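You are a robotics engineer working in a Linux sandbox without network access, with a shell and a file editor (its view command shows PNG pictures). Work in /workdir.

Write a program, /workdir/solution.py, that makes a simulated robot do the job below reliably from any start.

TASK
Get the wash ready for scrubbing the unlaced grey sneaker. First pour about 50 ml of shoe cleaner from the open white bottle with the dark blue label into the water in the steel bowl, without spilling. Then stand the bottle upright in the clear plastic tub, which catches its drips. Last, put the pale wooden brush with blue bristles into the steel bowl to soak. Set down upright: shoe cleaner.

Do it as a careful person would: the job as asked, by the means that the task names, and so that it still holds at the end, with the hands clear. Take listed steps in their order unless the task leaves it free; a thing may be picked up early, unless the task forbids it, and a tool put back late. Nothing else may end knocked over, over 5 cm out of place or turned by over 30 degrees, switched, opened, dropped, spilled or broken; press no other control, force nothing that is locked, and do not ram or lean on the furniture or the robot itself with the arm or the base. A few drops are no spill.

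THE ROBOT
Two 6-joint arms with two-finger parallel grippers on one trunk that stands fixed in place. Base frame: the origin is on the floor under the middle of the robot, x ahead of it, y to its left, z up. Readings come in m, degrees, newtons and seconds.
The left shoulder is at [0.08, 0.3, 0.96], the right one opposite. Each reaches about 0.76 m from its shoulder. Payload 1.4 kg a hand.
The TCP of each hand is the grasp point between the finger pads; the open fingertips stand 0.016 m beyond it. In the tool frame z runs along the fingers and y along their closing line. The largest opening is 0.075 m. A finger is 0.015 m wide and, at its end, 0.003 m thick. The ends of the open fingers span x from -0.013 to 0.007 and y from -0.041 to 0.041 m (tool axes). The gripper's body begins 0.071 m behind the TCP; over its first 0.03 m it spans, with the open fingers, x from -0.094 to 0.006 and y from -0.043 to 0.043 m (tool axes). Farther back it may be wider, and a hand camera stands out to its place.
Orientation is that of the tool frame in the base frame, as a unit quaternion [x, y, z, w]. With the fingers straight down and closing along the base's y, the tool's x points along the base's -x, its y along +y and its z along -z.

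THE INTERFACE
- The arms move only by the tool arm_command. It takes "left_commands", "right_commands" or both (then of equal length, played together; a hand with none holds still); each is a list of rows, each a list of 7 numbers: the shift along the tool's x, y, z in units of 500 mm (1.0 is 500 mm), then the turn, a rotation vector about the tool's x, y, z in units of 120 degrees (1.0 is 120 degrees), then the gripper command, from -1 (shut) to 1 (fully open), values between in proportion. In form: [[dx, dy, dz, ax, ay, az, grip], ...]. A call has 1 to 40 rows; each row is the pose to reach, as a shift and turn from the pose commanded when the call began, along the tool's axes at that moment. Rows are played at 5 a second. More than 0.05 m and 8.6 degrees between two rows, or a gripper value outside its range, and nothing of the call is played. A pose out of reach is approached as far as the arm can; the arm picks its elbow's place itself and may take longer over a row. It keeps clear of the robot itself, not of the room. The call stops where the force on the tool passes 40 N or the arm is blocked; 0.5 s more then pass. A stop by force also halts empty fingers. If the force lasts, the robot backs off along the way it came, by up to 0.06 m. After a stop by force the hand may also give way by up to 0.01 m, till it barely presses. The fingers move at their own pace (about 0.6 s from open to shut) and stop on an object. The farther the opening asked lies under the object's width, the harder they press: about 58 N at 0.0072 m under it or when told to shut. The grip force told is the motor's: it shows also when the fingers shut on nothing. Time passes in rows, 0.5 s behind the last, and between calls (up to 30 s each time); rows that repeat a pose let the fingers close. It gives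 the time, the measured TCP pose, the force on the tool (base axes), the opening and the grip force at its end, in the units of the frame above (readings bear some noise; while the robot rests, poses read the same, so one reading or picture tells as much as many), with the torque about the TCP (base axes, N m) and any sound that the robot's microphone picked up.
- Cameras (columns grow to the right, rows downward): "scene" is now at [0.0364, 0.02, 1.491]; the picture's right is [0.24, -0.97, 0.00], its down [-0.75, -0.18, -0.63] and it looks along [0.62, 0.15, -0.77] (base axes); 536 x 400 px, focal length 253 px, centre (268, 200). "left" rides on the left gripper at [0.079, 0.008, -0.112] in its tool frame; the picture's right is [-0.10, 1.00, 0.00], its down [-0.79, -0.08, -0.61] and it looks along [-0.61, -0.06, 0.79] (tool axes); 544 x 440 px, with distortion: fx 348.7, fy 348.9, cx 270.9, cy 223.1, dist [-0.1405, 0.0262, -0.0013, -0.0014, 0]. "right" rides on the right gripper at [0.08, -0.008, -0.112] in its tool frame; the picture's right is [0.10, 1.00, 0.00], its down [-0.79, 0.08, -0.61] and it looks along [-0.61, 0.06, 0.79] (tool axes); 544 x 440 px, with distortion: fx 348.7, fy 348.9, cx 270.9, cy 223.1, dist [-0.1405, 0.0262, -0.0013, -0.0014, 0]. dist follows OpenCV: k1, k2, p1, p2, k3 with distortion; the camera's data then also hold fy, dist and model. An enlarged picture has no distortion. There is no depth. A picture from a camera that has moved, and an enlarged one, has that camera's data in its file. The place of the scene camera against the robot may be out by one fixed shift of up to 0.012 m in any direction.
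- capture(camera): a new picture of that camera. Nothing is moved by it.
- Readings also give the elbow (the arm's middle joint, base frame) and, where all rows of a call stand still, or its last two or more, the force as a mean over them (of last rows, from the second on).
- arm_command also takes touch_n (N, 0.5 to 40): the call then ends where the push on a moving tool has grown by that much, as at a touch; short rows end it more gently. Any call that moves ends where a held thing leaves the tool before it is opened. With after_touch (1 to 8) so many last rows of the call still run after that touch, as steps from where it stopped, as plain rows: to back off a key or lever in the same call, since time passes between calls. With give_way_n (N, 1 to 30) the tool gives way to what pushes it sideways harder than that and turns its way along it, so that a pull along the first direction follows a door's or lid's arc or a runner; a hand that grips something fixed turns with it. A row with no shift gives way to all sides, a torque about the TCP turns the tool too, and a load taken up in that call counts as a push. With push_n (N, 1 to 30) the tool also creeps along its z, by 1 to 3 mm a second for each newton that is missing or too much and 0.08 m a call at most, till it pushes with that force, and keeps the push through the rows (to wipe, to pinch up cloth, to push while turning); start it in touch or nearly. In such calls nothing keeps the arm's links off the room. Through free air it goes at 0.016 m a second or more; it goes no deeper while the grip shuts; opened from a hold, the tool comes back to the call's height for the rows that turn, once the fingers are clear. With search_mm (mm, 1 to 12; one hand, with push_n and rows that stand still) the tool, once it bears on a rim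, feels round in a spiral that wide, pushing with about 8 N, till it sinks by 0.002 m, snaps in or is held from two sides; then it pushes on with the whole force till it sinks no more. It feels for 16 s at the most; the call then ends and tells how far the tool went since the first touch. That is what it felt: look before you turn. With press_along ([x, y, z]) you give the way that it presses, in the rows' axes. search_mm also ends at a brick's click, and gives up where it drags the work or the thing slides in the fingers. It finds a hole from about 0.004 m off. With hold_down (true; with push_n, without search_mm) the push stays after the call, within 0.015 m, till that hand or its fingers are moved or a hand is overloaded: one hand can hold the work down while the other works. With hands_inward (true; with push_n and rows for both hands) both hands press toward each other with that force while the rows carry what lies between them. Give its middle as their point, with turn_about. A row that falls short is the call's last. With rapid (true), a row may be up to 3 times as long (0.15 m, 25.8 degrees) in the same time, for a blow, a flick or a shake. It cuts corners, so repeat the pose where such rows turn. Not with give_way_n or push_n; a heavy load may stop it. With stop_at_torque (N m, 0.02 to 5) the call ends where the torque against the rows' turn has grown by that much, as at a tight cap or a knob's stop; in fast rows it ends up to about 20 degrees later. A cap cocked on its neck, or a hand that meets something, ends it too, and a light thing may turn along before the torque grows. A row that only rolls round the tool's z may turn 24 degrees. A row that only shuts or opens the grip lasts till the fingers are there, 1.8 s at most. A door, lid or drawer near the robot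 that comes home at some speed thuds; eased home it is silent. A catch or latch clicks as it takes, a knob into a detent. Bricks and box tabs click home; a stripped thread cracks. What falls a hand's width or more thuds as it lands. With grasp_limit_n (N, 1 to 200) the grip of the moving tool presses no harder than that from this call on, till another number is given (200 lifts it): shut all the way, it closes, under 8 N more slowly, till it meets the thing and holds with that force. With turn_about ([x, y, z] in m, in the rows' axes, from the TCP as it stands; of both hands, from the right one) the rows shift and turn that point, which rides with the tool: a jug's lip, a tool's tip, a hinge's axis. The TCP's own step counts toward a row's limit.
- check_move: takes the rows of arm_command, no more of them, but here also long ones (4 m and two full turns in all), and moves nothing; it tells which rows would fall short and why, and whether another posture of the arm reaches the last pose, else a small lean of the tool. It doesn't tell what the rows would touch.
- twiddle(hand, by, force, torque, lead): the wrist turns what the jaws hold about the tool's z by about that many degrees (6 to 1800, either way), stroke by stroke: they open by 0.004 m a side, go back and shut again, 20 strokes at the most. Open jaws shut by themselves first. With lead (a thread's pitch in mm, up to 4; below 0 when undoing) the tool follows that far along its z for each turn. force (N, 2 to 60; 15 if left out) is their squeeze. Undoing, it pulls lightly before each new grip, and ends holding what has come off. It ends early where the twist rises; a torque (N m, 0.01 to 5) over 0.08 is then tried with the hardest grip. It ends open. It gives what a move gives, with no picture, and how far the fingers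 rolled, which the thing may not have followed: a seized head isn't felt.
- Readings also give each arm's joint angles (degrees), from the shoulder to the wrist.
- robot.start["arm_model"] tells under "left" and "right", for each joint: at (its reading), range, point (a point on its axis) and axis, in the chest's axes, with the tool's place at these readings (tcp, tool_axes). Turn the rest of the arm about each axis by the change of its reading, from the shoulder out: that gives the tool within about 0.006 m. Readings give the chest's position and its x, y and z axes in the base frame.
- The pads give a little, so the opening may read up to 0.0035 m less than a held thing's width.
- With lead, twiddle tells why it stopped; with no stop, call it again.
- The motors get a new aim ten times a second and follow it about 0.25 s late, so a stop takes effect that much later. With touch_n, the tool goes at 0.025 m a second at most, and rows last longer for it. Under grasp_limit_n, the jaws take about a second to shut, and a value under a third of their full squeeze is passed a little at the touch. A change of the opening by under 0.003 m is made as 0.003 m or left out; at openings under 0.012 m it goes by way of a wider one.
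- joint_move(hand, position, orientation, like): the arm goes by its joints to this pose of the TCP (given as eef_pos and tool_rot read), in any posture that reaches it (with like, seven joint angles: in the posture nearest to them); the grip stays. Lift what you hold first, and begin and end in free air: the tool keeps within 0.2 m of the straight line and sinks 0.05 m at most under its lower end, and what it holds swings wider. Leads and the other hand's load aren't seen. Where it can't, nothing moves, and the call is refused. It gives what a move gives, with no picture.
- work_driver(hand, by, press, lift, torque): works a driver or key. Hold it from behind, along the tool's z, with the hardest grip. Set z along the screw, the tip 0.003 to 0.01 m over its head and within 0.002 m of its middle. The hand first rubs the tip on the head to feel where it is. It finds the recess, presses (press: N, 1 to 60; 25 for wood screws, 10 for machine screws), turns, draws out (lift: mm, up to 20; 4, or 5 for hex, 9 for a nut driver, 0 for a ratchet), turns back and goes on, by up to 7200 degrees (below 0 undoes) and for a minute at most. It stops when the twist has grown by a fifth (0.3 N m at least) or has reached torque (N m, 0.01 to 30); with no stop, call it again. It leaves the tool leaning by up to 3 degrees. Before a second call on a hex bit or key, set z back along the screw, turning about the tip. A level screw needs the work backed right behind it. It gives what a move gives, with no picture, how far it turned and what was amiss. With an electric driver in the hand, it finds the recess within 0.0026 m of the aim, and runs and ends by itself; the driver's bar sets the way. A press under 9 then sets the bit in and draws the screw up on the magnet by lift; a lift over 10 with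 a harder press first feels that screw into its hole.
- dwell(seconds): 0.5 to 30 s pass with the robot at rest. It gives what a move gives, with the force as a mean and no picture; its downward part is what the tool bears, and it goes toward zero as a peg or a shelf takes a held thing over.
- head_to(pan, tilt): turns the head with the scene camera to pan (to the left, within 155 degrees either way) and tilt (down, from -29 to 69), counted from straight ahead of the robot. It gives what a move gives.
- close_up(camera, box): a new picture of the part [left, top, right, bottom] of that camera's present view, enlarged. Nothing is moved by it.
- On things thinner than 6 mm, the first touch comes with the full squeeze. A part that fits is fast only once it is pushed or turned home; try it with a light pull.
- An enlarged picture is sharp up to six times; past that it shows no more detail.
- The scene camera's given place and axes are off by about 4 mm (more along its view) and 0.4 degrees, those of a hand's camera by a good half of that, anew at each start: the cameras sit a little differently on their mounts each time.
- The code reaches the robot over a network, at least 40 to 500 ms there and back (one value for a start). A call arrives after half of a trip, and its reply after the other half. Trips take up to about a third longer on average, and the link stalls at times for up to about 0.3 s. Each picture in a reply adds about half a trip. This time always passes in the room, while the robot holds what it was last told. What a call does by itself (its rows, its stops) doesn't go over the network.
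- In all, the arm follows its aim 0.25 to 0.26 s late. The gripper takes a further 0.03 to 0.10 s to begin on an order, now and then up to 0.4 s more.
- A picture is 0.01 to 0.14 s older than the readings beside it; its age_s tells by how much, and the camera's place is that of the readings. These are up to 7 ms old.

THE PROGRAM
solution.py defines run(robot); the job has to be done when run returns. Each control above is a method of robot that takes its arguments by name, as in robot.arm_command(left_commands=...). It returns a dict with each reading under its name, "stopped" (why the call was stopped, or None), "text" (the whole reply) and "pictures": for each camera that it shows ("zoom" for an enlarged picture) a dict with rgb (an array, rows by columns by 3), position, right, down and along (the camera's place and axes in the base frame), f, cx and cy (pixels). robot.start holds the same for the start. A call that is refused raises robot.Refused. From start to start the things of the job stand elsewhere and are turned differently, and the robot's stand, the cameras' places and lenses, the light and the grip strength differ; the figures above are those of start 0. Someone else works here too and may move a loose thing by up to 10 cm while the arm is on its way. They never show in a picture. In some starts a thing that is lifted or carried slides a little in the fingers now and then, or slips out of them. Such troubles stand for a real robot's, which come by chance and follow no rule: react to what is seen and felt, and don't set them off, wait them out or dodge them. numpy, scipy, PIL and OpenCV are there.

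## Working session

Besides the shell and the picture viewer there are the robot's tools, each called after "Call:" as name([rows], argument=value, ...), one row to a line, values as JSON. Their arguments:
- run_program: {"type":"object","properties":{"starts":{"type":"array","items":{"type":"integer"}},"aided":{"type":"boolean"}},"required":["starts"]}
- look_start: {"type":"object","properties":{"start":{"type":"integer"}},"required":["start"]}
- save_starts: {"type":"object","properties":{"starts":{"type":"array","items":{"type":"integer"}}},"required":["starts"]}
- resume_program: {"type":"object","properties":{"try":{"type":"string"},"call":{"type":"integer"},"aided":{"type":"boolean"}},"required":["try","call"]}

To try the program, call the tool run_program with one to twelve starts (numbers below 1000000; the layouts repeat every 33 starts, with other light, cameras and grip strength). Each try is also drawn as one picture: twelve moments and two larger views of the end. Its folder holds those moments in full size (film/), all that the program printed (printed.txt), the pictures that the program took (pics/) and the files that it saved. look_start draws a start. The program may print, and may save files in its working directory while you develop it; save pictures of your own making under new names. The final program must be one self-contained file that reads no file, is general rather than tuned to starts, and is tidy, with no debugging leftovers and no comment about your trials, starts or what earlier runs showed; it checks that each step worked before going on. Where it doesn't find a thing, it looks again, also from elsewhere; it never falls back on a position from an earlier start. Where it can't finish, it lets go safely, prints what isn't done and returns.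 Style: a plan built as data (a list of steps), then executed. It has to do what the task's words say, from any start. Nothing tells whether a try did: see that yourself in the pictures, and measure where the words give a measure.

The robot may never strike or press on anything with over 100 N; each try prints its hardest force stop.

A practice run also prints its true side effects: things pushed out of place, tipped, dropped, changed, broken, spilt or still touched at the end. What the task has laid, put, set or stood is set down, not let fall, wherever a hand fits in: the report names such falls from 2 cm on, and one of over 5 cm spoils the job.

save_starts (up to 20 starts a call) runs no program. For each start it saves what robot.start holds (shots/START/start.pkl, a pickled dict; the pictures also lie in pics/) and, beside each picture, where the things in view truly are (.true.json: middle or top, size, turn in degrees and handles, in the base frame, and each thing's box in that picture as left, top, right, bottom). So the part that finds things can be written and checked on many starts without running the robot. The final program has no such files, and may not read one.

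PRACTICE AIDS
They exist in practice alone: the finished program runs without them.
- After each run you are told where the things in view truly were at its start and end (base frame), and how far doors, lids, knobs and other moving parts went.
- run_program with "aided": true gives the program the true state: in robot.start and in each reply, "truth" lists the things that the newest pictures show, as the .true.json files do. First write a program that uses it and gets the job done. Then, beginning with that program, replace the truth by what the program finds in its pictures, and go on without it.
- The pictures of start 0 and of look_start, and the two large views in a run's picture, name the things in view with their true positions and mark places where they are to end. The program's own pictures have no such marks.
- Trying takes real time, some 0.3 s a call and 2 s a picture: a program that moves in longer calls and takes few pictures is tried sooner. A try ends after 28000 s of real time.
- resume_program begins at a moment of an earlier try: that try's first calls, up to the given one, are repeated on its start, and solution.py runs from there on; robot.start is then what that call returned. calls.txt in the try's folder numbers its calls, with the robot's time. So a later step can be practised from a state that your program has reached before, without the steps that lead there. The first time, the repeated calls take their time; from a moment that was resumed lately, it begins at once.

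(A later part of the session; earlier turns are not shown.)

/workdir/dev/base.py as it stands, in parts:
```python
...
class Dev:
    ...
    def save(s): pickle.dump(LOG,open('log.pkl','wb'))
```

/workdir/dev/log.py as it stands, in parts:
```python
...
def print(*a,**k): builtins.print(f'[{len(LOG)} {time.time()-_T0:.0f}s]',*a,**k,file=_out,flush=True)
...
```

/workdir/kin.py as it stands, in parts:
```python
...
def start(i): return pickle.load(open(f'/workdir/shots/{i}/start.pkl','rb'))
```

```bash
cd /workdir && sed -n 1250,1630p solution.py
```

```text
MOST_TROUBLES, MOST_REPEATS = 20, 7
AMOUNT = 50.0      # ml to pour
EMPTYING = 16.0    # ml that leave the bottle for each degree that its tilt of first flow grows
FLOW = 6.0         # ml that one dip pours for each degree beyond that tilt
DIP = np.array([-8, -7, -5, -3, -1, 0, 0, 0, 0, -2, -5] + [-8] * 9)    # each row's degrees from a dip's deepest


class Job:
    def __init__(self, robot):
        self.link = Link(robot)
        self.left, self.right = self.arms = Arm(self.link, "left"), Arm(self.link, "right")
        self.bottle, self.bowl, self.tub, self.brush = self.things = Bottle(), Bowl(), Tub(), Brush()
        self.eyes = Eyes(self.link, self.arms, self.things)
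        self.shifting = self.afloat = False
        self.taken = set()
        self.levels, self.poured, self.deepest = [], 0.0, FIRST_ROLL

    def plan(self):
        bottle, brush = self.bottle, self.brush
        return [
            Step("find the things", self.look_round),
            Step("measure the right arm against them", self.measure, (self.right,)),
            Step("measure the left arm against them", self.measure, (self.left,)),
            Step("bring the bottle within reach", self.shift,
                 (bottle, self.pouring_grasp, self.neck_grasp, self.right, 0.68), 0, self.dosed),
            Step("take the bottle", self.take, (bottle, self.pouring_grasp), 1, self.dosed),
            Step("pour the cleaner into the bowl", self.pour, (), 2, self.dosed),
            Step("hold the bottle for the tub", self.take, (bottle, self.standing_grasp), 0, self.in_tub),
            Step("stand the bottle in the tub", self.stand_in_tub, (), 1, self.in_tub),
            Step("bring the brush within reach", self.shift,
                 (brush, self.soaking_grasp, self.any_brush_grasp, self.left, 0.48), 0, self.soaking),
            Step("take the brush", self.take, (brush, self.soaking_grasp), 1, self.soaking),
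            Step("carry the brush away from the table's edge", self.draw_inland, (brush,), 2, self.soaking),
            Step("put the brush into the bowl", self.soak, (), 3, self.soaking),
            Step("leave the bottle standing in the tub", self.expect_in_tub, (), 6),
        ]

    # what has been done

    def dosed(self):
        return self.poured >= AMOUNT - 3.0

    def in_tub(self):
        out = box_distance(self.bottle.foot - self.tub.foot, self.tub.yaw, self.tub.length, self.tub.width)
        return not self.carrier(self.bottle) and out < -0.035

    def soaking(self):
        return self.afloat

    # helpers

    def others(self, *apart_from):
        return [thing for thing in self.eyes.standing if thing not in apart_from]

    def carrier(self, thing):
        return next((arm for arm in self.arms if arm.hold and arm.hold.thing is thing), None)

    def pouring_grasp(self, bottle):
        return body_grasp(self.right, bottle, self.others(self.bottle))

    def neck_grasp(self, bottle):
        return neck_grasp(self.arms, bottle, self.others(self.bottle))

    def standing_grasp(self, bottle):
        return neck_grasp(self.arms, bottle, self.others(self.bottle), self.tub)

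    def soaking_grasp(self, brush):
        return brush_grasp(self.arms, brush, self.others(self.brush), self.bowl)

    def any_brush_grasp(self, brush):
        return brush_grasp(self.arms, brush, self.others(self.brush), offsets=(0.0, 0.035))

    def expect_unmoved(self):
        for thing in self.eyes.survey(self.others()):
            raise Trouble(f"the {thing.name} has been moved")

    def expect_sighted(self, arm, thing):
        if not self.eyes.sight(arm, thing):
            raise Trouble(f"the {thing.name} is not where it was")

    def expect_held(self, arm):
        if not arm.gripping:
            raise Trouble(f"the {arm.hold.thing.name} has slipped from the fingers")

    def expect_in_tub(self):
        if not self.in_tub():
            raise Trouble("the bottle does not stand in the tub")

    def park(self, arm):
        """Take an empty hand out from among the things and out of the scene camera's view of them."""
        side = np.sign(arm.base[1])
        goal = arm.base + 0.275 * heading(23.0 * side) + 0.97 * UP, tool_axes(23.0 * side, 88.0)
        way_back, arm.way_back = arm.way_back, []
        if way_back:
            arm.move(*way_back, speed=0.08)
        if np.linalg.norm(goal[0] - arm.pose[0]) > 0.04:
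            arm.travel(goal, self.others())

    def overlook(self, arm, towards):
        """Hold an empty hand where its camera shows the table in a direction."""
        reach = np.clip(apart(towards, arm.base) - 0.16, 0.3, 0.56)
        bearing = arm.bearing(towards)
        arm.travel((arm.base + reach * heading(bearing) + (TABLE + 0.22) * UP, tool_axes(bearing, 55.0)), self.others())

    def carry(self, arm, goal):
        poses = carrying_poses(arm, goal, self.others())
        if poses is None:
            raise Trouble(f"there is no way for the {arm.hold.thing.name}")
        arm.move(*poses)
        self.expect_held(arm)

    def bring(self, arm, target, choose_poses):
        """Carry a held thing to the first of some poses at a target, look again there, and choose them anew."""
        def measured_poses():
            self.eyes.sight_held(arm)
            self.eyes.watch(arm)
            poses = choose_poses(arm, arm.hold, target, self.others())
            if poses is None:
                self.put_aside(arm)
                raise Trouble(f"the hand cannot reach the {target.name} with that grip")
            return poses

        self.carry(arm, measured_poses()[0])
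        self.expect_unmoved()
        return measured_poses()

    def set_down(self, arm, over, pose):
        """Lower a held thing, let it take its own weight, let go, and back away."""
        thing = arm.hold.thing
        arm.settle(*over, within=0.003)
        arm.move(pose, speed=0.05, free=False)
        if arm.pose[0][2] > pose[0][2] + 0.02:
            arm.move(over, speed=0.05, free=False)
            raise Trouble(f"something is in the way of the {thing.name}")
        arm.unload(*raised(arm, pose, -0.004))
        self.leave(arm)
        arm.set_opening(WIDEST)
        self.park(arm)

    def put_aside(self, arm):
        """Stand a held thing on the nearest free place, which may be the one that it was taken from."""
        thing, (foot, _) = arm.hold.thing, arm.held_pose(arm.joints)
        places = [at_height(thing.foot, TABLE), *free_places(self.eyes.bare, thing, self.others())]
        for place in sorted(places, key=lambda place: apart(place, foot)):
            poses = set_down_poses(arm, arm.hold, place, self.others(), over=0.025)
            if poses:
                self.carry(arm, poses[0])
                self.set_down(arm, *poses)
                return
        raise Trouble(f"there is no free place for the {thing.name}")

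    def leave(self, arm):
        """Note that a held thing is now under the hand."""
        thing, (foot, rot) = arm.hold.thing, arm.held_pose(arm.joints)
        thing.foot, thing.yaw, thing.measured = at_height(foot, TABLE), azimuth(rot[:, 0]), False
        arm.hold, arm.way_back = None, way_out(arm, arm.pose)
        arm.expect_load(0.0)

    # steps

    def look_round(self):
        """Find every thing that is in no hand; what is missing is looked for again from elsewhere."""
        def loose():
            things = [self.bottle, self.bowl, self.tub] + [self.brush] * (not self.afloat)
            return [thing for thing in things if not self.carrier(thing)]

        def missing():
            return [thing for thing in loose() if thing.foot is None]

        for arm in self.arms:
            if not arm.hold:
                self.park(arm)
        if self.eyes.view is None:
            self.eyes.face(3.0)
            self.eyes.calibrate(self.bowl)
        self.eyes.survey(loose())
        if self.brush in self.taken and self.brush in loose() and self.bowl.foot is not None:
            if self.brush.foot is None or apart(self.brush.foot, self.bowl.foot) < self.bowl.radius:
                self.afloat = self.brush.floats_in(self.bowl, self.eyes.close_look(self.bowl, self.bowl.foot))
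        for arm, aside in product(self.arms, (0.0, -0.2, 0.2)):
            if missing() and not arm.hold:
                self.overlook(arm, WORK_AREA + [0.1, aside, 0.0])
                picture = self.eyes.through_hand(arm)
                self.park(arm)
                for thing in missing():
                    self.eyes.locate(thing, picture)
        for thing in missing():
            raise Trouble(f"the {thing.name} is not to be seen")

    def measure(self, arm):
        self.overlook(arm, self.bottle.foot)
        self.expect_sighted(arm, self.bottle)
        self.park(arm)

    def shift(self, thing, working_grasp, first_grasp, worker, reach):
        """If no grasp fit for the work reaches a thing, first move it to a free place nearer the working arm."""
        if not self.carrier(thing):
            self.shifting = working_grasp(thing) is None
        if not self.shifting:
            return
        self.take(thing, first_grasp)
        arm, moved = self.carrier(thing), copy(thing)
        places = sorted(free_places(self.eyes.bare, thing, self.others()),
                        key=lambda place: apart(place, thing.foot) + 3.0 * max(0.0, apart(place, worker.base) - reach))
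        for place in places[:80]:
            poses = set_down_poses(arm, arm.hold, place, self.others(), over=0.025)
            if poses:
                moved.foot, moved.yaw = place, azimuth(poses[1][1] @ arm.hold.rot[:, 0])
                if working_grasp(moved):
                    break
        else:
            self.put_aside(arm)
            raise Trouble(f"there is no place for the {thing.name} within reach")
        self.carry(arm, poses[0])
        self.set_down(arm, *poses)
        self.shifting = False
        self.look_round()

    def take(self, thing, find_grasp):
        """Come in to a grasp in stages, looking at each, then shut the fingers and lift a little."""
        if self.carrier(thing):
            return
        grasp = find_grasp(thing)
        if grasp is None:
            raise Trouble(f"no grasp reaches the {thing.name}")
        arm = grasp.arm
        near, far = way_out(arm, grasp_pose(grasp, thing))
        arm.travel(far, self.others())
        self.expect_unmoved()
        thing.failed_grasps.append(grasp)
        arm.way_back = [far]
        arm.move(near)
        self.expect_sighted(arm, thing)
        arm.way_back = way_out(arm, grasp_pose(grasp, thing))
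        arm.settle(*arm.way_back[0], within=0.004)
        arm.move(grasp_pose(grasp, thing), speed=0.04)
        self.eyes.sight(arm, thing)
        arm.settle(*grasp_pose(grasp, thing), within=0.004)
        if apart(arm.pose[0], thing.foot) > grasp.short or abs((arm.pose[0] - thing.foot - grasp.point)[2]) > 0.008:
            raise Trouble(f"the fingers do not get round the {thing.name}")
        arm.set_opening(0.0)
        if abs(arm.read("width") - grasp.width) > 0.008:
            raise Trouble(f"the fingers have missed the {thing.name}")
        thing.failed_grasps.clear()
        self.taken.add(thing)
        arm.hold, arm.way_back = hold_at(arm.pose, thing, arm.read("width")), []
        arm.expect_load(thing.weight, 0.3 * thing.weight)
        arm.move(in_the_open(arm, self.others(), 0.025), speed=0.06)
        self.expect_held(arm)

    def draw_inland(self, thing):
        """Take a held thing, before it is raised, to where it has table all round to fall on."""
        arm = self.carrier(thing)
        pose = inland_pose(arm, self.eyes.bare, self.others())
        if pose:
            arm.move(pose, speed=0.08)
            self.expect_held(arm)

    def pour(self):
        arm = self.right
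        upright, halfway, leaning = self.bring(arm, self.bowl, pouring_poses)
        arm.move(halfway, leaning)
        arm.settle(*leaning, within=0.006)
        command = arm.command
        try:
            self.dose(arm, command)
        finally:
            if arm.gripping and not arm.adrift:
                arm.roll(command, np.linspace(np.degrees((command - arm.command) @ ROLL), 0.0, 10)[1:])
                arm.move(halfway, upright)

    def calm_water(self, known):
        """Millilitres in the bowl. Stirred water reads high, so a changed reading has to hold for a while."""
        level, last = self.eyes.water(self.bowl), known
        for count in range(6):
            if None not in (level, last) and abs(level - last) < 2.0:
                return level
            self.link.call("dwell", seconds=2.0)
            level, last = self.eyes.water(self.bowl), level if count else None
        raise Trouble("the water's level cannot be read")

    def read_poured(self):
        """Measure how far the water stands over its readings from before the first flow."""
        self.levels.append(self.calm_water(self.levels[-1] if self.levels else None))
        self.poured = self.levels[-1] - np.median([level for level in self.levels if level < self.levels[0] + 6.0])

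    def dose(self, arm, leaning):
        """Pour in short dips of the wrist, each as much deeper as the rise of the water calls for."""
        self.read_poured()
        earlier, self.deepest = self.poured, max(FIRST_ROLL + 10.0, self.deepest - 12.0)
        while not self.dosed():
            if self.deepest > LAST_ROLL:
                raise Trouble("no more cleaner comes out")
            arm.roll(leaning, self.deepest - FIRST_ROLL + DIP)
            self.expect_held(arm)
            self.read_poured()
            dose, missing = self.levels[-1] - self.levels[-2], AMOUNT - self.poured
            wanted = missing / max(1.0, np.ceil(missing / 14.0))
            if self.poured - earlier < 2.5:
                self.deepest += np.clip(missing / FLOW, 1.0, 4.0)
            else:
                self.deepest += dose / EMPTYING + (wanted - dose) / FLOW

    def stand_in_tub(self):
        arm = self.carrier(self.bottle)
        self.set_down(arm, *self.bring(arm, self.tub, tub_poses))
        self.look_round()
        self.expect_in_tub()

    def soak(self):
        arm = self.carrier(self.brush)
        over, afloat = self.bring(arm, self.bowl, soaking_poses)
        arm.settle(*over, within=0.005)
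        arm.move(afloat, speed=0.06, free=False)
        self.leave(arm)
        arm.way_back = [over]
        arm.set_opening(WIDEST)
        self.look_round()
        if not self.afloat:
            raise Trouble("the brush is not in the bowl")

    # trouble

    def steady(self):
        """Take command of stopped arms again, and open the hands that hold nothing."""
        for arm in self.arms:
            if arm.hold and not arm.gripping:
                self.leave(arm)
            if arm.adrift:
                arm.resume()
            if not arm.hold and arm.grip < 1.0:
                arm.set_opening(WIDEST)

    def let_go(self):
        """Stand whatever is still held on a free place, and take the hands away."""
        self.steady()
        for arm in self.arms:
            if arm.gripping:
                self.put_aside(arm)
            else:
                self.park(arm)


def hopeless(troubles):
    return len(troubles) >= MOST_TROUBLES or any(troubles.count(text) >= MOST_REPEATS for text in troubles)


def give_up(job, steps):
    for _ in range(3):
        try:
            job.let_go()
            break
        except Trouble as trouble:
            print(f"Trouble while letting go: {trouble}.")
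    print("Not done: " + "; ".join(step.goal for step in steps) + ".")


def run(robot):
    job = Job(robot)
    plan, index, troubles, shaken = job.plan(), 0, [], False
    while index < len(plan):
        step = plan[index]
        try:
            if shaken:
                job.steady()
                job.look_round()
                index, shaken = index - step.back, False
            else:
                if not step.needless():
                    step.action(*step.arguments)
                index += 1
        except Trouble as trouble:
            troubles.append(f"Trouble while trying to {step.goal}: {trouble}.")
            print(troubles[-1])
            if hopeless(troubles):
                give_up(job, plan[index:])
                return
            shaken = True
    print(f"Done: about {job.poured:.0f} ml poured, the bottle is in the tub, the brush is in the bowl.")
```

Call:
run_program(starts=[2022,2023,2024,2025,2026,2027,2028,2029,2030,2031,2032,2033])

```text
start 2022: the program ran to its end; ended at 324 s after 172 calls; force stops 0; side effects: none; picture: runs/050_start2022/film.png
truly, at the start (base frame, m): shoe cleaner bottle middle [0.677, 0.133, 0.844], turned -168.0 degrees; steel bowl middle [0.453, 0.244, 0.793], turned 48.0 degrees; plastic tub middle [0.643, -0.133, 0.77], turned 170.0 degrees; wooden block brush middle [0.533, 0.007, 0.772], turned -150.0 degrees; shoelace middle [0.465, 0.514, 0.752]; unlaced sneaker middle [0.648, 0.385, 0.814], turned 157.0 degrees; horsehair brush middle [0.826, 0.303, 0.771], turned 1.0 degrees
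truly, at the end (base frame, m): shoe cleaner bottle middle [0.64, -0.134, 0.848], turned 178.0 degrees; steel bowl middle [0.453, 0.244, 0.793], turned 48.0 degrees; plastic tub middle [0.644, -0.133, 0.77], turned 170.0 degrees; wooden block brush middle [0.456, 0.248, 0.801], turned 172.0 degrees; shoelace middle [0.465, 0.514, 0.752]; unlaced sneaker middle [0.648, 0.385, 0.814], turned 157.0 degrees
Trouble while trying to take the brush: the brush is not where it was.
Done: about 51 ml poured, the bottle is in the tub, the brush is in the bowl.

start 2023: the program ran to its end; ended at 292 s after 146 calls; force stops 0; side effects: none; picture: runs/050_start2023/film.png
truly, at the start (base frame, m): shoe cleaner bottle middle [0.651, 0.052, 0.844], turned 40.0 degrees; steel bowl middle [0.508, 0.19, 0.793], turned 22.0 degrees; plastic tub middle [0.675, -0.097, 0.77], turned 31.0 degrees; wooden block brush middle [0.439, 0.004, 0.772], turned 166.0 degrees; shoelace middle [0.501, 0.479, 0.752]; unlaced sneaker middle [0.684, 0.35, 0.814], turned 157.0 degrees
truly, at the end (base frame, m): shoe cleaner bottle middle [0.672, -0.096, 0.848], turned 33.0 degrees; steel bowl middle [0.508, 0.19, 0.793], turned 22.0 degrees; plastic tub middle [0.675, -0.097, 0.77], turned 31.0 degrees; wooden block brush middle [0.515, 0.193, 0.801], turned 167.0 degrees; shoelace middle [0.501, 0.479, 0.752]; unlaced sneaker middle [0.684, 0.35, 0.814], turned 157.0 degrees
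Trouble while trying to take the brush: the brush is not where it was.
Done: about 47 ml poured, the bottle is in the tub, the brush is in the bowl.

start 2024: the program ran to its end; ended at 281 s after 138 calls; force stops 0; side effects: none; picture: runs/050_start2024/film.png
truly, at the start (base frame, m): shoe cleaner bottle middle [0.7, 0.001, 0.844], turned -19.0 degrees; steel bowl middle [0.47, 0.164, 0.793], turned 138.0 degrees; plastic tub middle [0.686, -0.187, 0.77], turned -127.0 degrees; wooden block brush middle [0.456, -0.054, 0.772], turned 122.0 degrees; shoelace middle [0.465, 0.443, 0.752]; unlaced sneaker middle [0.648, 0.314, 0.814], turned 157.0 degrees
truly, at the end (base frame, m): shoe cleaner bottle middle [0.69, -0.186, 0.848], turned -35.0 degrees; steel bowl middle [0.47, 0.164, 0.793], turned 138.0 degrees; plastic tub middle [0.686, -0.187, 0.77], turned -127.0 degrees; wooden block brush middle [0.468, 0.167, 0.801], turned 162.0 degrees; shoelace middle [0.465, 0.443, 0.752]; unlaced sneaker middle [0.648, 0.314, 0.814], turned 157.0 degrees
Done: about 51 ml poured, the bottle is in the tub, the brush is in the bowl.

start 2025: the program ran to its end; ended at 385 s after 166 calls; force stops 0; side effects: none; picture: runs/050_start2025/film.png
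truly, at the start (base frame, m): shoe cleaner bottle middle [0.805, -0.109, 0.844], turned 140.0 degrees; steel bowl middle [0.524, 0.115, 0.793], turned 62.0 degrees; plastic tub middle [0.73, -0.22, 0.77], turned -49.0 degrees; wooden block brush middle [0.471, -0.144, 0.772], turned 31.0 degrees; shoelace middle [0.501, 0.408, 0.752]; unlaced sneaker middle [0.684, 0.279, 0.814], turned 157.0 degrees
truly, at the end (base frame, m): shoe cleaner bottle middle [0.729, -0.22, 0.848], turned 123.0 degrees; steel bowl middle [0.524, 0.115, 0.793], turned 62.0 degrees; plastic tub middle [0.731, -0.22, 0.77], turned -49.0 degrees; wooden block brush middle [0.533, 0.113, 0.801], turned 41.0 degrees; shoelace middle [0.501, 0.408, 0.752]; unlaced sneaker middle [0.684, 0.279, 0.814], turned 157.0 degrees
Trouble while trying to take the brush: the brush is not where it was.
Done: about 51 ml poured, the bottle is in the tub, the brush is in the bowl.

start 2026: the program ran to its end; ended at 312 s after 163 calls; force stops 0; side effects: none; picture: runs/050_start2026/film.png
truly, at the start (base frame, m): shoe cleaner bottle middle [0.734, 0.181, 0.844], turned -177.0 degrees; steel bowl middle [0.476, 0.221, 0.793], turned -52.0 degrees; plastic tub middle [0.678, 0.008, 0.77], turned -80.0 degrees; wooden block brush middle [0.497, -0.118, 0.772], turned -58.0 degrees; shoelace middle [0.465, 0.514, 0.752]; unlaced sneaker middle [0.648, 0.385, 0.814], turned 157.0 degrees; horsehair brush middle [0.826, 0.303, 0.771], turned 1.0 degrees
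truly, at the end (base frame, m): shoe cleaner bottle middle [0.675, 0.007, 0.848], turned 158.0 degrees; steel bowl middle [0.476, 0.221, 0.793], turned -52.0 degrees; plastic tub middle [0.678, 0.008, 0.77], turned -80.0 degrees; wooden block brush middle [0.477, 0.216, 0.801], turned -12.0 degrees; shoelace middle [0.465, 0.514, 0.752]; unlaced sneaker middle [0.648, 0.385, 0.814], turned 157.0 degrees
Done: about 50 ml poured, the bottle is in the tub, the brush is in the bowl.

start 2027: the program ran to its end; ended at 343 s after 154 calls; force stops 0; side effects: none; picture: runs/050_start2027/film.png
truly, at the start (base frame, m): shoe cleaner bottle middle [0.75, 0.127, 0.844], turned -145.0 degrees; steel bowl middle [0.535, 0.208, 0.793], turned -43.0 degrees; plastic tub middle [0.67, -0.069, 0.77], turned -119.0 degrees; wooden block brush middle [0.447, -0.001, 0.772], turned -14.0 degrees; shoelace middle [0.501, 0.479, 0.752]; unlaced sneaker middle [0.684, 0.35, 0.814], turned 157.0 degrees
truly, at the end (base frame, m): shoe cleaner bottle middle [0.672, -0.07, 0.848], turned 176.0 degrees; steel bowl middle [0.535, 0.208, 0.793], turned -43.0 degrees; plastic tub middle [0.67, -0.069, 0.77], turned -119.0 degrees; wooden block brush middle [0.54, 0.216, 0.801], turned -9.0 degrees; shoelace middle [0.501, 0.479, 0.752]; unlaced sneaker middle [0.684, 0.35, 0.814], turned 157.0 degrees
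Done: about 49 ml poured, the bottle is in the tub, the brush is in the bowl.

start 2028: the program ran to its end; ended at 364 s after 180 calls; force stops 0; side effects: none; picture: runs/050_start2028/film.png
truly, at the start (base frame, m): shoe cleaner bottle middle [0.717, 0.105, 0.844], turned -113.0 degrees; steel bowl middle [0.533, 0.184, 0.793], turned 146.0 degrees; plastic tub middle [0.688, -0.054, 0.77], turned 124.0 degrees; wooden block brush middle [0.489, -0.028, 0.772], turned -49.0 degrees; shoelace middle [0.501, 0.479, 0.752]; unlaced sneaker middle [0.684, 0.35, 0.814], turned 157.0 degrees
truly, at the end (base frame, m): shoe cleaner bottle middle [0.694, -0.054, 0.848], turned -142.0 degrees; steel bowl middle [0.533, 0.184, 0.793], turned 146.0 degrees; plastic tub middle [0.688, -0.054, 0.77], turned 124.0 degrees; wooden block brush middle [0.536, 0.191, 0.801], turned -13.0 degrees; shoelace middle [0.501, 0.479, 0.752]; unlaced sneaker middle [0.684, 0.35, 0.814], turned 157.0 degrees
Trouble while trying to put the brush into the bowl: the left arm was stopped: stopped in row 8 (left hand): the held thing left the tool; the commanded pose is now the measured one.
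Done: about 50 ml poured, the bottle is in the tub, the brush is in the bowl.

start 2029: the program ran to its end; ended at 318 s after 140 calls; force stops 0; side effects: none; picture: runs/050_start2029/film.png
truly, at the start (base frame, m): shoe cleaner bottle middle [0.65, 0.097, 0.844], turned 126.0 degrees; steel bowl middle [0.474, 0.148, 0.793], turned -45.0 degrees; plastic tub middle [0.524, -0.153, 0.77], turned -118.0 degrees; wooden block brush middle [0.346, -0.004, 0.772], turned 179.0 degrees; shoelace middle [0.43, 0.479, 0.752]; unlaced sneaker middle [0.613, 0.35, 0.814], turned 157.0 degrees; horsehair brush middle [0.791, 0.267, 0.771], turned 1.0 degrees
truly, at the end (base frame, m): shoe cleaner bottle middle [0.525, -0.156, 0.848], turned 75.0 degrees; steel bowl middle [0.474, 0.148, 0.793], turned -45.0 degrees; plastic tub middle [0.524, -0.153, 0.77], turned -118.0 degrees; wooden block brush middle [0.48, 0.151, 0.801], turned -8.0 degrees; shoelace middle [0.43, 0.479, 0.752]; unlaced sneaker middle [0.613, 0.35, 0.814], turned 157.0 degrees
Trouble while trying to take the brush: the brush is not where it was.
Done: about 49 ml poured, the bottle is in the tub, the brush is in the bowl.

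start 2030: the program ran to its end; ended at 320 s after 144 calls; force stops 0; side effects: none; picture: runs/050_start2030/film.png
truly, at the start (base frame, m): shoe cleaner bottle middle [0.678, 0.122, 0.844], turned -81.0 degrees; steel bowl middle [0.499, 0.201, 0.793], turned 63.0 degrees; plastic tub middle [0.662, -0.25, 0.77], turned 154.0 degrees; wooden block brush middle [0.424, -0.035, 0.772], turned -75.0 degrees; shoelace middle [0.501, 0.479, 0.752]; unlaced sneaker middle [0.684, 0.35, 0.814], turned 157.0 degrees
truly, at the end (base frame, m): shoe cleaner bottle middle [0.659, -0.248, 0.848], turned -105.0 degrees; steel bowl middle [0.499, 0.201, 0.793], turned 63.0 degrees; plastic tub middle [0.662, -0.25, 0.77], turned 154.0 degrees; wooden block brush middle [0.503, 0.204, 0.801], turned -12.0 degrees; shoelace middle [0.501, 0.479, 0.752]; unlaced sneaker middle [0.684, 0.35, 0.814], turned 157.0 degrees
Trouble while trying to take the brush: the brush is not where it was.
Done: about 51 ml poured, the bottle is in the tub, the brush is in the bowl.

start 2031: the program ran to its end; ended at 279 s after 136 calls; force stops 0; side effects: none; picture: runs/050_start2031/film.png
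truly, at the start (base frame, m): shoe cleaner bottle middle [0.645, 0.105, 0.844], turned -5.0 degrees; steel bowl middle [0.509, 0.184, 0.793], turned -45.0 degrees; plastic tub middle [0.694, -0.134, 0.77], turned 153.0 degrees; wooden block brush middle [0.587, 0.033, 0.772], turned -30.0 degrees; shoelace middle [0.465, 0.514, 0.752]; unlaced sneaker middle [0.648, 0.385, 0.814], turned 157.0 degrees; horsehair brush middle [0.826, 0.303, 0.771], turned 1.0 degrees
truly, at the end (base frame, m): shoe cleaner bottle middle [0.697, -0.132, 0.848], turned -35.0 degrees; steel bowl middle [0.509, 0.184, 0.793], turned -45.0 degrees; plastic tub middle [0.694, -0.134, 0.77], turned 153.0 degrees; wooden block brush middle [0.515, 0.182, 0.801], turned -3.0 degrees; shoelace middle [0.465, 0.514, 0.752]; unlaced sneaker middle [0.648, 0.385, 0.814], turned 157.0 degrees
truly, parts that move: small spray bottle trigger turns from 0 (shut) to 20 (open) degrees: -0 at the start, -0 to -0 on the way, -0 at the end
Done: about 49 ml poured, the bottle is in the tub, the brush is in the bowl.

start 2032: the program ran to its end; ended at 247 s after 135 calls; force stops 0; side effects: none; picture: runs/050_start2032/film.png
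truly, at the start (base frame, m): shoe cleaner bottle middle [0.674, 0.04, 0.844], turned 100.0 degrees; steel bowl middle [0.544, 0.148, 0.793], turned -45.0 degrees; plastic tub middle [0.636, -0.214, 0.77], turned 107.0 degrees; wooden block brush middle [0.45, 0.0, 0.772], turned 30.0 degrees; shoelace middle [0.501, 0.479, 0.752]; unlaced sneaker middle [0.684, 0.35, 0.814], turned 157.0 degrees
truly, at the end (base frame, m): shoe cleaner bottle middle [0.636, -0.213, 0.848], turned 79.0 degrees; steel bowl middle [0.544, 0.148, 0.793], turned -45.0 degrees; plastic tub middle [0.636, -0.214, 0.77], turned 107.0 degrees; wooden block brush middle [0.547, 0.145, 0.801], turned -19.0 degrees; shoelace middle [0.501, 0.479, 0.752]; unlaced sneaker middle [0.684, 0.35, 0.814], turned 157.0 degrees
Done: about 49 ml poured, the bottle is in the tub, the brush is in the bowl.

start 2033: the program ran to its end; ended at 332 s after 166 calls; force stops 0; side effects: none; picture: runs/050_start2033/film.png
truly, at the start (base frame, m): shoe cleaner bottle middle [0.675, -0.013, 0.844], turned 22.0 degrees; steel bowl middle [0.498, 0.117, 0.793], turned -145.0 degrees; plastic tub middle [0.708, -0.241, 0.77], turned -131.0 degrees; wooden block brush middle [0.544, -0.1, 0.772], turned 2.0 degrees; shoelace middle [0.501, 0.408, 0.752]; unlaced sneaker middle [0.684, 0.279, 0.814], turned 157.0 degrees
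truly, at the end (base frame, m): shoe cleaner bottle middle [0.706, -0.24, 0.848], turned 23.0 degrees; steel bowl middle [0.498, 0.117, 0.793], turned -145.0 degrees; plastic tub middle [0.708, -0.241, 0.77], turned -131.0 degrees; wooden block brush middle [0.505, 0.123, 0.801], turned -22.0 degrees; shoelace middle [0.501, 0.408, 0.752]; unlaced sneaker middle [0.684, 0.279, 0.814], turned 157.0 degrees
Trouble while trying to pour the cleaner into the bowl: the right arm was stopped: stopped in row 20 (right hand): the arm was blocked; the commanded pose is now the measured one.
Done: about 50 ml poured, the bottle is in the tub, the brush is in the bowl.
```

```bash
cd /workdir && ls runs/050_start2033 && cat runs/050_start2033/printed.txt && cat runs/050_start2033/calls.txt | cut -c1-220 | sed -n 1,110p
```

```text
calls.txt
film
film.png
pics
printed.txt
solution.py
Trouble while trying to pour the cleaner into the bowl: the right arm was stopped: stopped in row 20 (right hand): the arm was blocked; the commanded pose is now the measured one.
Done: about 50 ml poured, the bottle is in the tub, the brush is in the bowl.
1 3.1 s arm_command
2 6.3 s arm_command
3 7.7 s head_to
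4 8.0 s capture
5 8.4 s close_up
6 8.8 s close_up
7 9.2 s close_up
8 9.7 s close_up
9 10.4 s close_up
10 11.3 s close_up
11 12.2 s close_up
12 17.3 s arm_command
13 17.6 s capture
14 24.2 s arm_command
15 28.8 s arm_command
16 29.1 s capture
17 36.3 s arm_command
18 42.6 s arm_command
19 42.9 s close_up
20 43.4 s close_up
21 43.9 s close_up
22 44.4 s close_up
23 47.2 s arm_command
24 47.5 s capture
25 50.8 s arm_command
26 52.8 s arm_command
27 56.8 s arm_command
28 57.0 s capture
29 60.0 s arm_command
30 62.0 s arm_command
31 64.4 s arm_command
32 64.6 s capture
33 65.3 s close_up
34 71.3 s arm_command
35 71.6 s close_up
36 72.4 s close_up
37 72.8 s close_up
38 73.2 s close_up
39 73.7 s capture
40 74.5 s close_up
41 81.2 s arm_command
42 82.2 s joint_move
43 82.4 s close_up
44 83.1 s close_up
45 83.9 s close_up
46 84.7 s close_up
47 85.7 s capture
48 86.6 s close_up
49 95.3 s arm_command
50 95.6 s close_up
51 96.3 s close_up
52 96.7 s close_up
53 97.1 s close_up
54 97.5 s capture
55 98.2 s close_up
56 104.7 s arm_command
57 105.0 s close_up
58 107.9 s dwell
59 108.2 s close_up
60 111.1 s dwell
61 111.3 s close_up
62 116.3 s arm_command
63 116.6 s close_up
64 121.5 s arm_command
65 121.8 s close_up
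66 126.7 s arm_command
67 127.1 s close_up
68 132.1 s arm_command
69 132.3 s close_up
70 137.3 s arm_command
71 137.5 s close_up
72 142.4 s arm_command
73 142.7 s close_up
74 147.6 s arm_command
75 147.9 s close_up
76 150.8 s dwell
77 151.1 s close_up
78 154.1 s dwell
79 154.3 s close_up
80 157.2 s dwell
81 157.5 s close_up
82 162.4 s arm_command
83 162.7 s close_up
84 165.6 s dwell
85 165.8 s close_up
86 168.8 s dwell
87 169.0 s close_up
88 174.0 s arm_command
89 174.2 s close_up
90 179.2 s arm_command
91 179.4 s close_up
92 182.4 s dwell
93 182.6 s close_up
94 185.5 s dwell
95 185.8 s close_up
96 190.7 s arm_command
97 191.0 s close_up
98 193.9 s dwell
99 194.2 s close_up
100 197.1 s dwell
101 197.4 s close_up
102 200.3 s dwell
103 200.5 s close_up
104 205.5 s arm_command
105 205.7 s close_up
106 208.7 s dwell
107 208.9 s close_up
108 211.9 s dwell
109 212.1 s close_up
110 215.1 s dwell
```

View /workdir/runs/050_start2033/film.png

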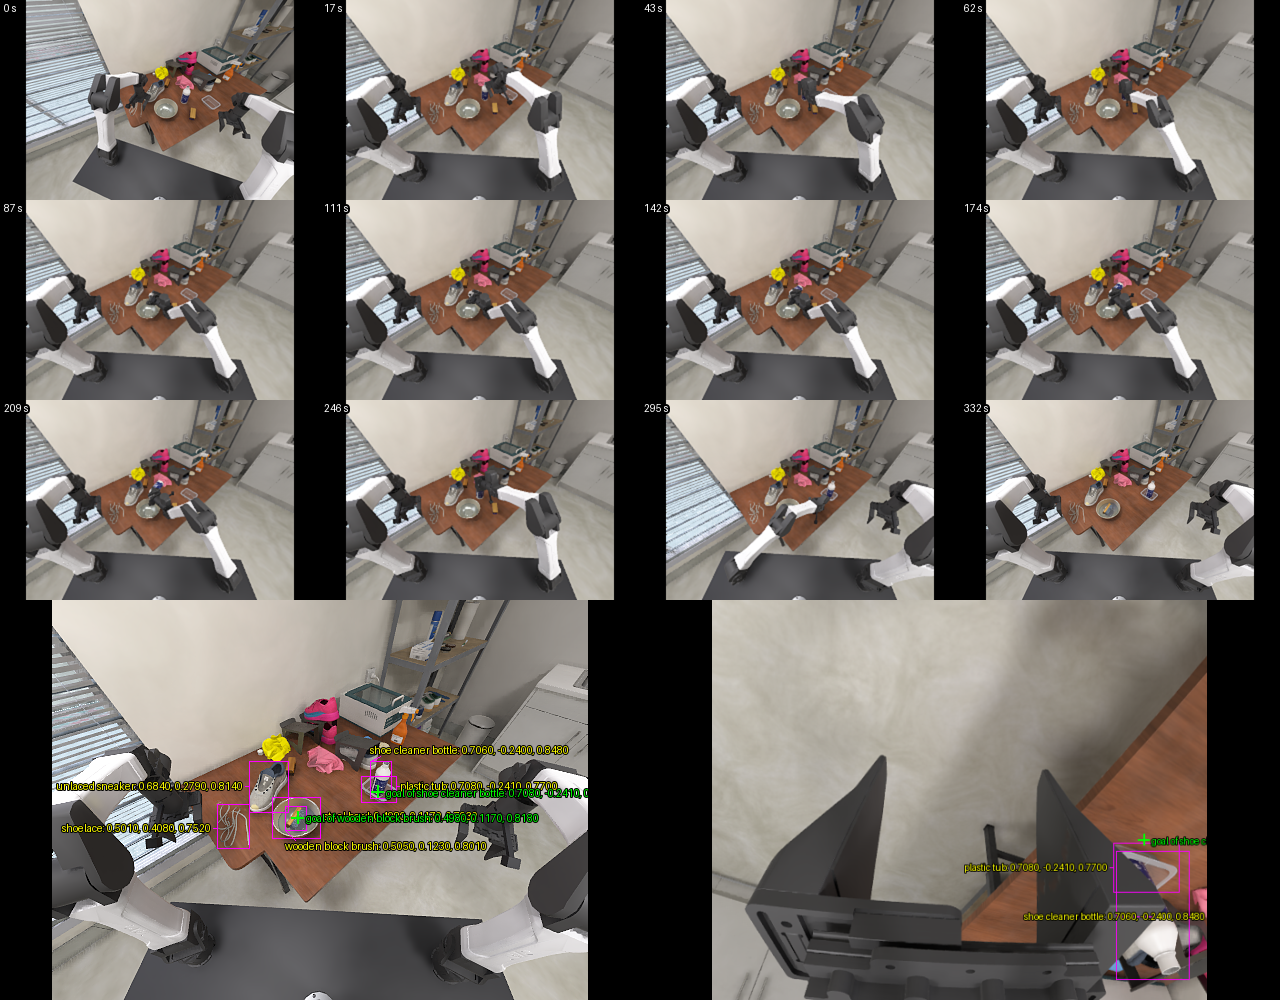

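View /workdir/runs/050_start2028/film.png

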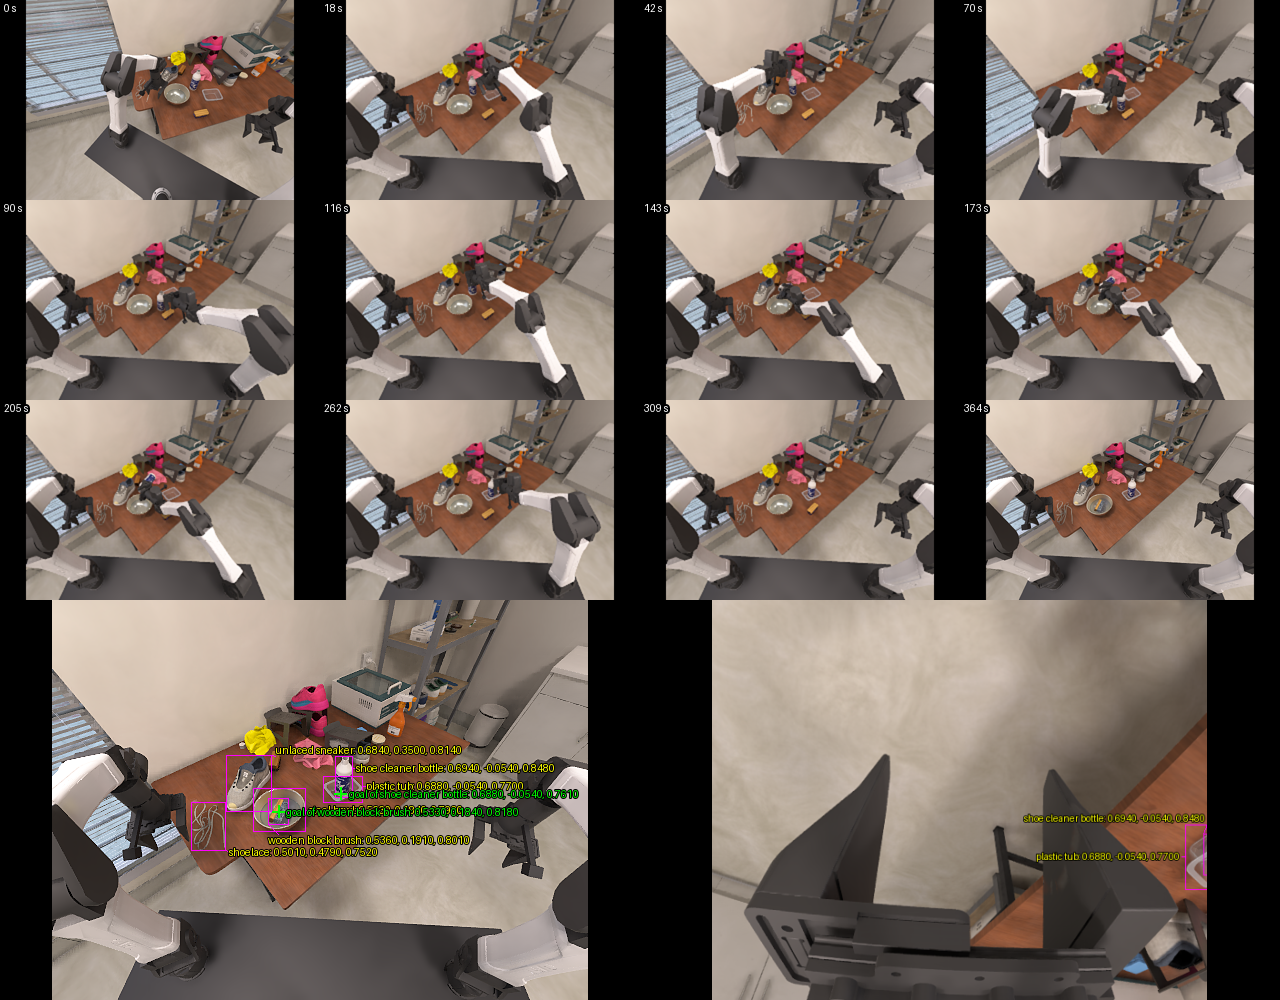

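```bash
cd /workdir && cat build.sh && ls dev && cat dev/log.py && cat shots/*/pics/000_scene.true.json 2>/dev/null | head -c 1500
```

```text
#!/bin/sh
cd /workdir; cat src/[a-y]_*.py "$@" > solution.py; python3 -m py_compile solution.py
b1.py
b2.py
b3.py
b4.py
b5.py
base.py
c1.py
c10.py
c11.py
c2.py
c3.py
c4.py
c5.py
c6.py
c7.py
c8.py
c9.py
data.py
drop.py
e1.py
e2.py
e3.py
e4.py
e5.py
e6.py
e7.py
elbow.py
f1.py
f2.py
f3.py
f4.py
f5.py
f6.py
g1.py
g2.py
h1.py
h2.py
h3.py
h4.py
h5.py
i1.py
lib.py
log.py
mt.py
nopour.py
p1.py
p2.py
p3.py
p5.py
p6.py
p7.py
p8.py
p9.py
r1.py
r10.py
r11.py
r2.py
r3.py
r4.py
r5.py
r6.py
r7.py
r7v.py
r8.py
r9.py
replay.py
s1.py
s2.py
s3.py
s4.py
s5.py
s6.py
s7.py
sum.sh
v1.py
v10.py
v11.py
v12.py
v2.py
v3.py
v4.py
v5.py
v6.py
v7.py
v8.py
v9.py
vis.py
w1.py
w2.py
w3.py
w4.py
x26.py
x26s.py

import pickle, builtins, time
np.set_printoptions(precision=4,suppress=True,linewidth=200)
LOG=[]; _T0=time.time()
_call=Link.call; _out=open('notes.txt','w')
def print(*a,**k): builtins.print(f'[{len(LOG)} {time.time()-_T0:.0f}s]',*a,**k,file=_out,flush=True)
_JOB=[]; TRUTH={}
NAMES={'shoe cleaner bottle':'bottle','steel bowl':'bowl','plastic tub':'tub','wooden block brush':'brush'}
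def _state():
    if not _JOB: return None
    j=_JOB[0]
    return dict(things={k:(None if getattr(j,k).foot is None else getattr(j,k).foot.copy(),getattr(j,k).yaw) for k in NAMES.values()},raised=j.eyes.raised,
        arms={a.side:dict(offsets=a.offsets.copy(),doubt=a.offset_doubt.copy(),lag=a.lag.copy(),command=a.command.copy(),pose=a.pose,hold=a.hold and (NAMES.get(a.hold.thing.name,'brush'),a.hold.foot,a.hold.rot,a.hold.width)) for a in j.arms})
def _logged(self,control,**k):
    st=_state()
    r=_call(self,control,**k)
    for t in r.get('truth',[]):
        n=NAMES.get(t['name'])
        if n:
            held=_JOB and _JOB[0].carrier(getattr(_JOB[0],n))
            if n in TRUTH and not held and np.linalg.norm(np.subtract(t['centre'],TRUTH[n]['centre']))>0.0025: print('TRUTH moved',n,TRUTH[n]['centre'],t['centre'],t.get('yaw'),t.get('tilt'))
            TRUTH[n]=t
    LOG.append((len(LOG)+1,control,{a:b for a,b in k.items() if 'commands' not in a},{a:b for a,b in r.items() if a!='text'},{a:b for a,b in self.readings.items() if a not in('pictures','text','truth')},st))
    if r['stopped']: print('STOP',r['stopped'])
    return r
Link.call=_logged
_init=Job.__init__
def _jinit(self,robot): _init(self,robot); _JOB.append(self)
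Job.__init__=_jinit
def _trace(cls,name,after):
    f=getattr(cls,name)
    def g(self,*a,**k):
        try: r=f(self,*a,**k)
        except Trouble as t: print(name,'raised',t); raise
        after(self,r,*a,**k); return r
    setattr(cls,name,g)
def _held(arm):
    h=arm.hold; n=NAMES.get(h.thing.name,'brush'); f,r=arm.held_pose(arm.joints); c=f+r[:,2]*h.thing.height/2
    s=f'{n} foot {(h.foot*1e3).round(1)} pitch {np.degrees(np.arctan2(-h.rot[2,2],-h.rot[0,2])):.1f} w {arm.read("width")} load {arm.lag[0]:.2f} tilt {np.degrees(np.arccos(min(1,r[2,2]))):.1f}'
    if n in TRUTH: s+=f' true tilt {TRUTH[n].get("tilt")} est-true {((c-TRUTH[n]["centre"]-_world())*1e3).round(0)}'
    return s
def _world():
    j=_JOB[0]; return at_height(j.tub.foot,0)-at_height(TRUTH['tub']['centre'],0) if 'tub' in TRUTH and j.tub.foot is not None else 0
_trace(Eyes,'sight',lambda s,r,arm,t: print('sight',r,arm.side,t.name,'offs',np.degrees(arm.offsets[:6]).round(1),(arm.offsets[6:]*1e3).round(0),'tcp-foot',((arm.pose[0]-t.foot)*1e3).round(0)))
_trace(Eyes,'sight_held',lambda s,r,arm: print('held',_held(arm)))
_trace(Eyes,'watch',lambda s,r,arm: print('watch',_held(arm)))
_trace(Arm,'unload',lambda s,r,*p: print(' unload err',((s.pose[0]-p[0])*1e3).round(0),'rot',np.degrees(turn_between(p[1],s.pose[1])).round(1),_held(s)))
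_trace(Eyes,'survey',lambda s,r,t: r and print('survey changed',[(x.name,x.foot) for x in r]))
_trace(Arm,'move',lambda s,r,*p,**k: print(' move',s.side,'err',((s.pose[0]-p[-1][0])*1e3).round(0),'rot',np.degrees(turn_between(p[-1][1],s.pose[1])).round(1),_held(s) if s.hold else ''))
_trace(Arm,'set_opening',lambda s,r,o: print(' grip',s.side,o,s.read('width'),s.read('gripper_force')))
for _n in('measure','shift','take','pour','stand_in_tub','soak'): _trace(Job,_n,lambda s,r,*a,_n=_n: print('== done',_n))
_roll=Arm.roll
def _r(self,c,a):
    j=_JOB[0]; print('dip',round(j.deepest,1),round(j.poured,1),'(before)'); _roll(self,c,a)
Arm.roll=_r
_run=run
def run(robot):
    try: _run(robot)
    finally: pickle.dump((robot.start,LOG),open('log.pkl','wb'))
{"time_s": 0.0, "things": [{"name": "shoe cleaner bottle", "centre": [0.728, 0.037, 0.844], "size": [0.062, 0.062, 0.188], "yaw": -22.0, "tilt": 0, "foot_top_z": [0.75, 0.938], "box": [294, 146, 314, 191]}, {"name": "steel bowl", "centre": [0.573, 0.153, 0.793], "size": [0.184, 0.181, 0.087], "yaw": 46.0, "tilt": 0, "foot_top_z": [0.75, 0.837], "box": [236, 175, 292, 222]}, {"name": "plastic tub", "centre": [0.709, -0.17, 0.77], "size": [0.141, 0.111, 0.041], "yaw": 20.0, "tilt": 0, "foot_top_z": [0.75, 0.791], "box": [339, 177, 378, 210]}, {"name": "wooden block brush", "centre": [0.549, -0.031, 0.772], "size": [0.098, 0.041, 0.044], "yaw": 154.0, "tilt": 0, "foot_top_z": [0.75, 0.794], "box": [302, 208, 327, 237]}, {"name": "shoelace", "centre": [0.501, 0.479, 0.752], "corners": [[0.593, 0.549, 0.752], [0.39, 0.463, 0.752], [0.403, 0.375, 0.752], [0.59, 0.467, 0.752]], "top_z": 0.756, "box": [158, 186, 191, 237]}, {"name": "unlaced sneaker", "centre": [0.684, 0.35, 0.814], "size": [0.267, 0.107, 0.128], "yaw": 157.0, "tilt":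 0, "foot_top_z": [0.75, 0.878], "box": [206, 143, 248, 201]}]}{"time_s": 0.0, "things": [{"name": "shoe cleaner bottle", "centre": [0.795, 0.111, 0.844], "size": [0.062, 0.062, 0.188], "yaw": 151.0, "tilt": 0, "foot_top_z": [0.75, 0.938], "box": [303, 165, 322, 207]}, {"name": "steel bowl", "centre": [0.574, 0.187, 0.793], "size": [0.184, 0.181, 0.087], "yaw": -125.0, "tilt": 0, "foot_top_z": [0.75, 0.837], "box": [251, 203, 305, 247]}, {"name": "plasti
```

```bash
cd /workdir && cat > solution.py <<'EOF'
def run(robot):
    print(robot.start["text"])
    print({k:v for k,v in robot.start.items() if k.startswith('right')})
    robot.close_up(camera="scene", box=[180,140,340,260])
    robot.capture(camera="right")
EOF
```

```text
(no output)
```

Call:
resume_program(try="050_start2033", call=41)

```text
start 2033: the program ran to its end; ended at 82 s after 2 calls; force stops 0; side effects: cleaner tipped; cleaner is still touched; picture: runs/051_start2033/film.png
truly, at the start (base frame, m): shoe cleaner bottle middle [0.675, -0.013, 0.844], turned 22.0 degrees; steel bowl middle [0.498, 0.117, 0.793], turned -145.0 degrees; plastic tub middle [0.708, -0.241, 0.77], turned -131.0 degrees; wooden block brush middle [0.544, -0.1, 0.772], turned 2.0 degrees; shoelace middle [0.501, 0.408, 0.752]; unlaced sneaker middle [0.684, 0.279, 0.814], turned 157.0 degrees
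truly, at the end (base frame, m): shoe cleaner bottle middle [0.589, 0.076, 0.874], turned 73.0 degrees; steel bowl middle [0.498, 0.117, 0.793], turned -145.0 degrees; plastic tub middle [0.708, -0.241, 0.77], turned -131.0 degrees; wooden block brush middle [0.544, -0.1, 0.772], turned 2.0 degrees; unlaced sneaker middle [0.684, 0.279, 0.814], turned 157.0 degrees; shoelace middle [0.501, 0.408, 0.752]; horsehair brush middle [0.861, 0.197, 0.771], turned 1.0 degrees; microfibre cloth middle [0.931, 0.016, 0.762], its own corners [[0.921, -0.07, 0.757], [0.896, 0.069, 0.768], [0.997, 0.115, 0.752], [0.852, 0.062, 0.768]], 44% lying open
time: 81.2
left_eef_pos: [0.3193, 0.4027, 0.9714]
left_tool_rot: [-0.208, 0.977, -0.001, 0.035]
left_force: [0.2, -1.4, -0.2]
left_wrist_torque: [-0.03, 0.06, 0.0]
left_width: 0.075
left_gripper_force: 0.0
left_joint angles: [-22.4, 7.4, 0.0, 98.2, 70.5, 89.1, 1.6]
left_elbow: [0.1101, 0.3209, 1.222]
right_eef_pos: [0.5631, 0.0898, 0.9194]
right_tool_rot: [-0.466, 0.521, 0.032, 0.714]
right_force: [0.4, -0.3, 0.7]
right_wrist_torque: [0.07, 0.07, 0.0]
right_width: 0.0592
right_gripper_force: 51.8
right_joint angles: [38.8, 49.4, 0.0, 101.1, -61.7, 84.5, -39.2]
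right_elbow: [0.232, -0.1621, 1.132]
right joints allow a turn about the tool's z of: [150.0, -70.0]
chest position: [0.0002, 0.0, 0.9599]
chest axes: [[1.0, 0.0, -0.0001], [0.0, 1.0, 0.0], [0.0001, 0.0, 1.0]]
head pan, tilt: [3.1, 50.0]
stops so far: 1
stopped in row 20 (right hand): the arm was blocked; the commanded pose is now the measured one
{'right_eef_pos': [0.5631, 0.0898, 0.9194], 'right_tool_rot': [-0.466, 0.521, 0.032, 0.714], 'right_force': [0.4, -0.3, 0.7], 'right_wrist_torque': [0.07, 0.07, 0.0], 'right_width': 0.0592, 'right_gripper_force': 51.8, 'right_joint angles': [38.8, 49.4, 0.0, 101.1, -61.7, 84.5, -39.2], 'right_elbow': [0.232, -0.1621, 1.132], "right joints allow a turn about the tool's z of": [150.0, -70.0]}
```

```bash
cd /workdir && ./build.sh && cmp solution.py runs/050_start2033/solution.py && ls runs/051_start2033/pics | tail -6 && python - <<'EOF'
from PIL import Image
import glob
fs=sorted(glob.glob('/workdir/runs/051_start2033/pics/*.png'))[-2:]
ims=[Image.open(f).convert('RGB') for f in fs]
W=sum(i.width for i in ims); H=max(i.height for i in ims)
m=Image.new('RGB',(W,H)); x=0
for i in ims: m.paste(i,(x,0)); x+=i.width
m.save('/workdir/pics/a.png'); print(fs)
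EOF
```

```text
054_zoom.json
054_zoom.png
055_right.json
055_right.png
['/workdir/runs/051_start2033/pics/054_zoom.png', '/workdir/runs/051_start2033/pics/055_right.png']
```

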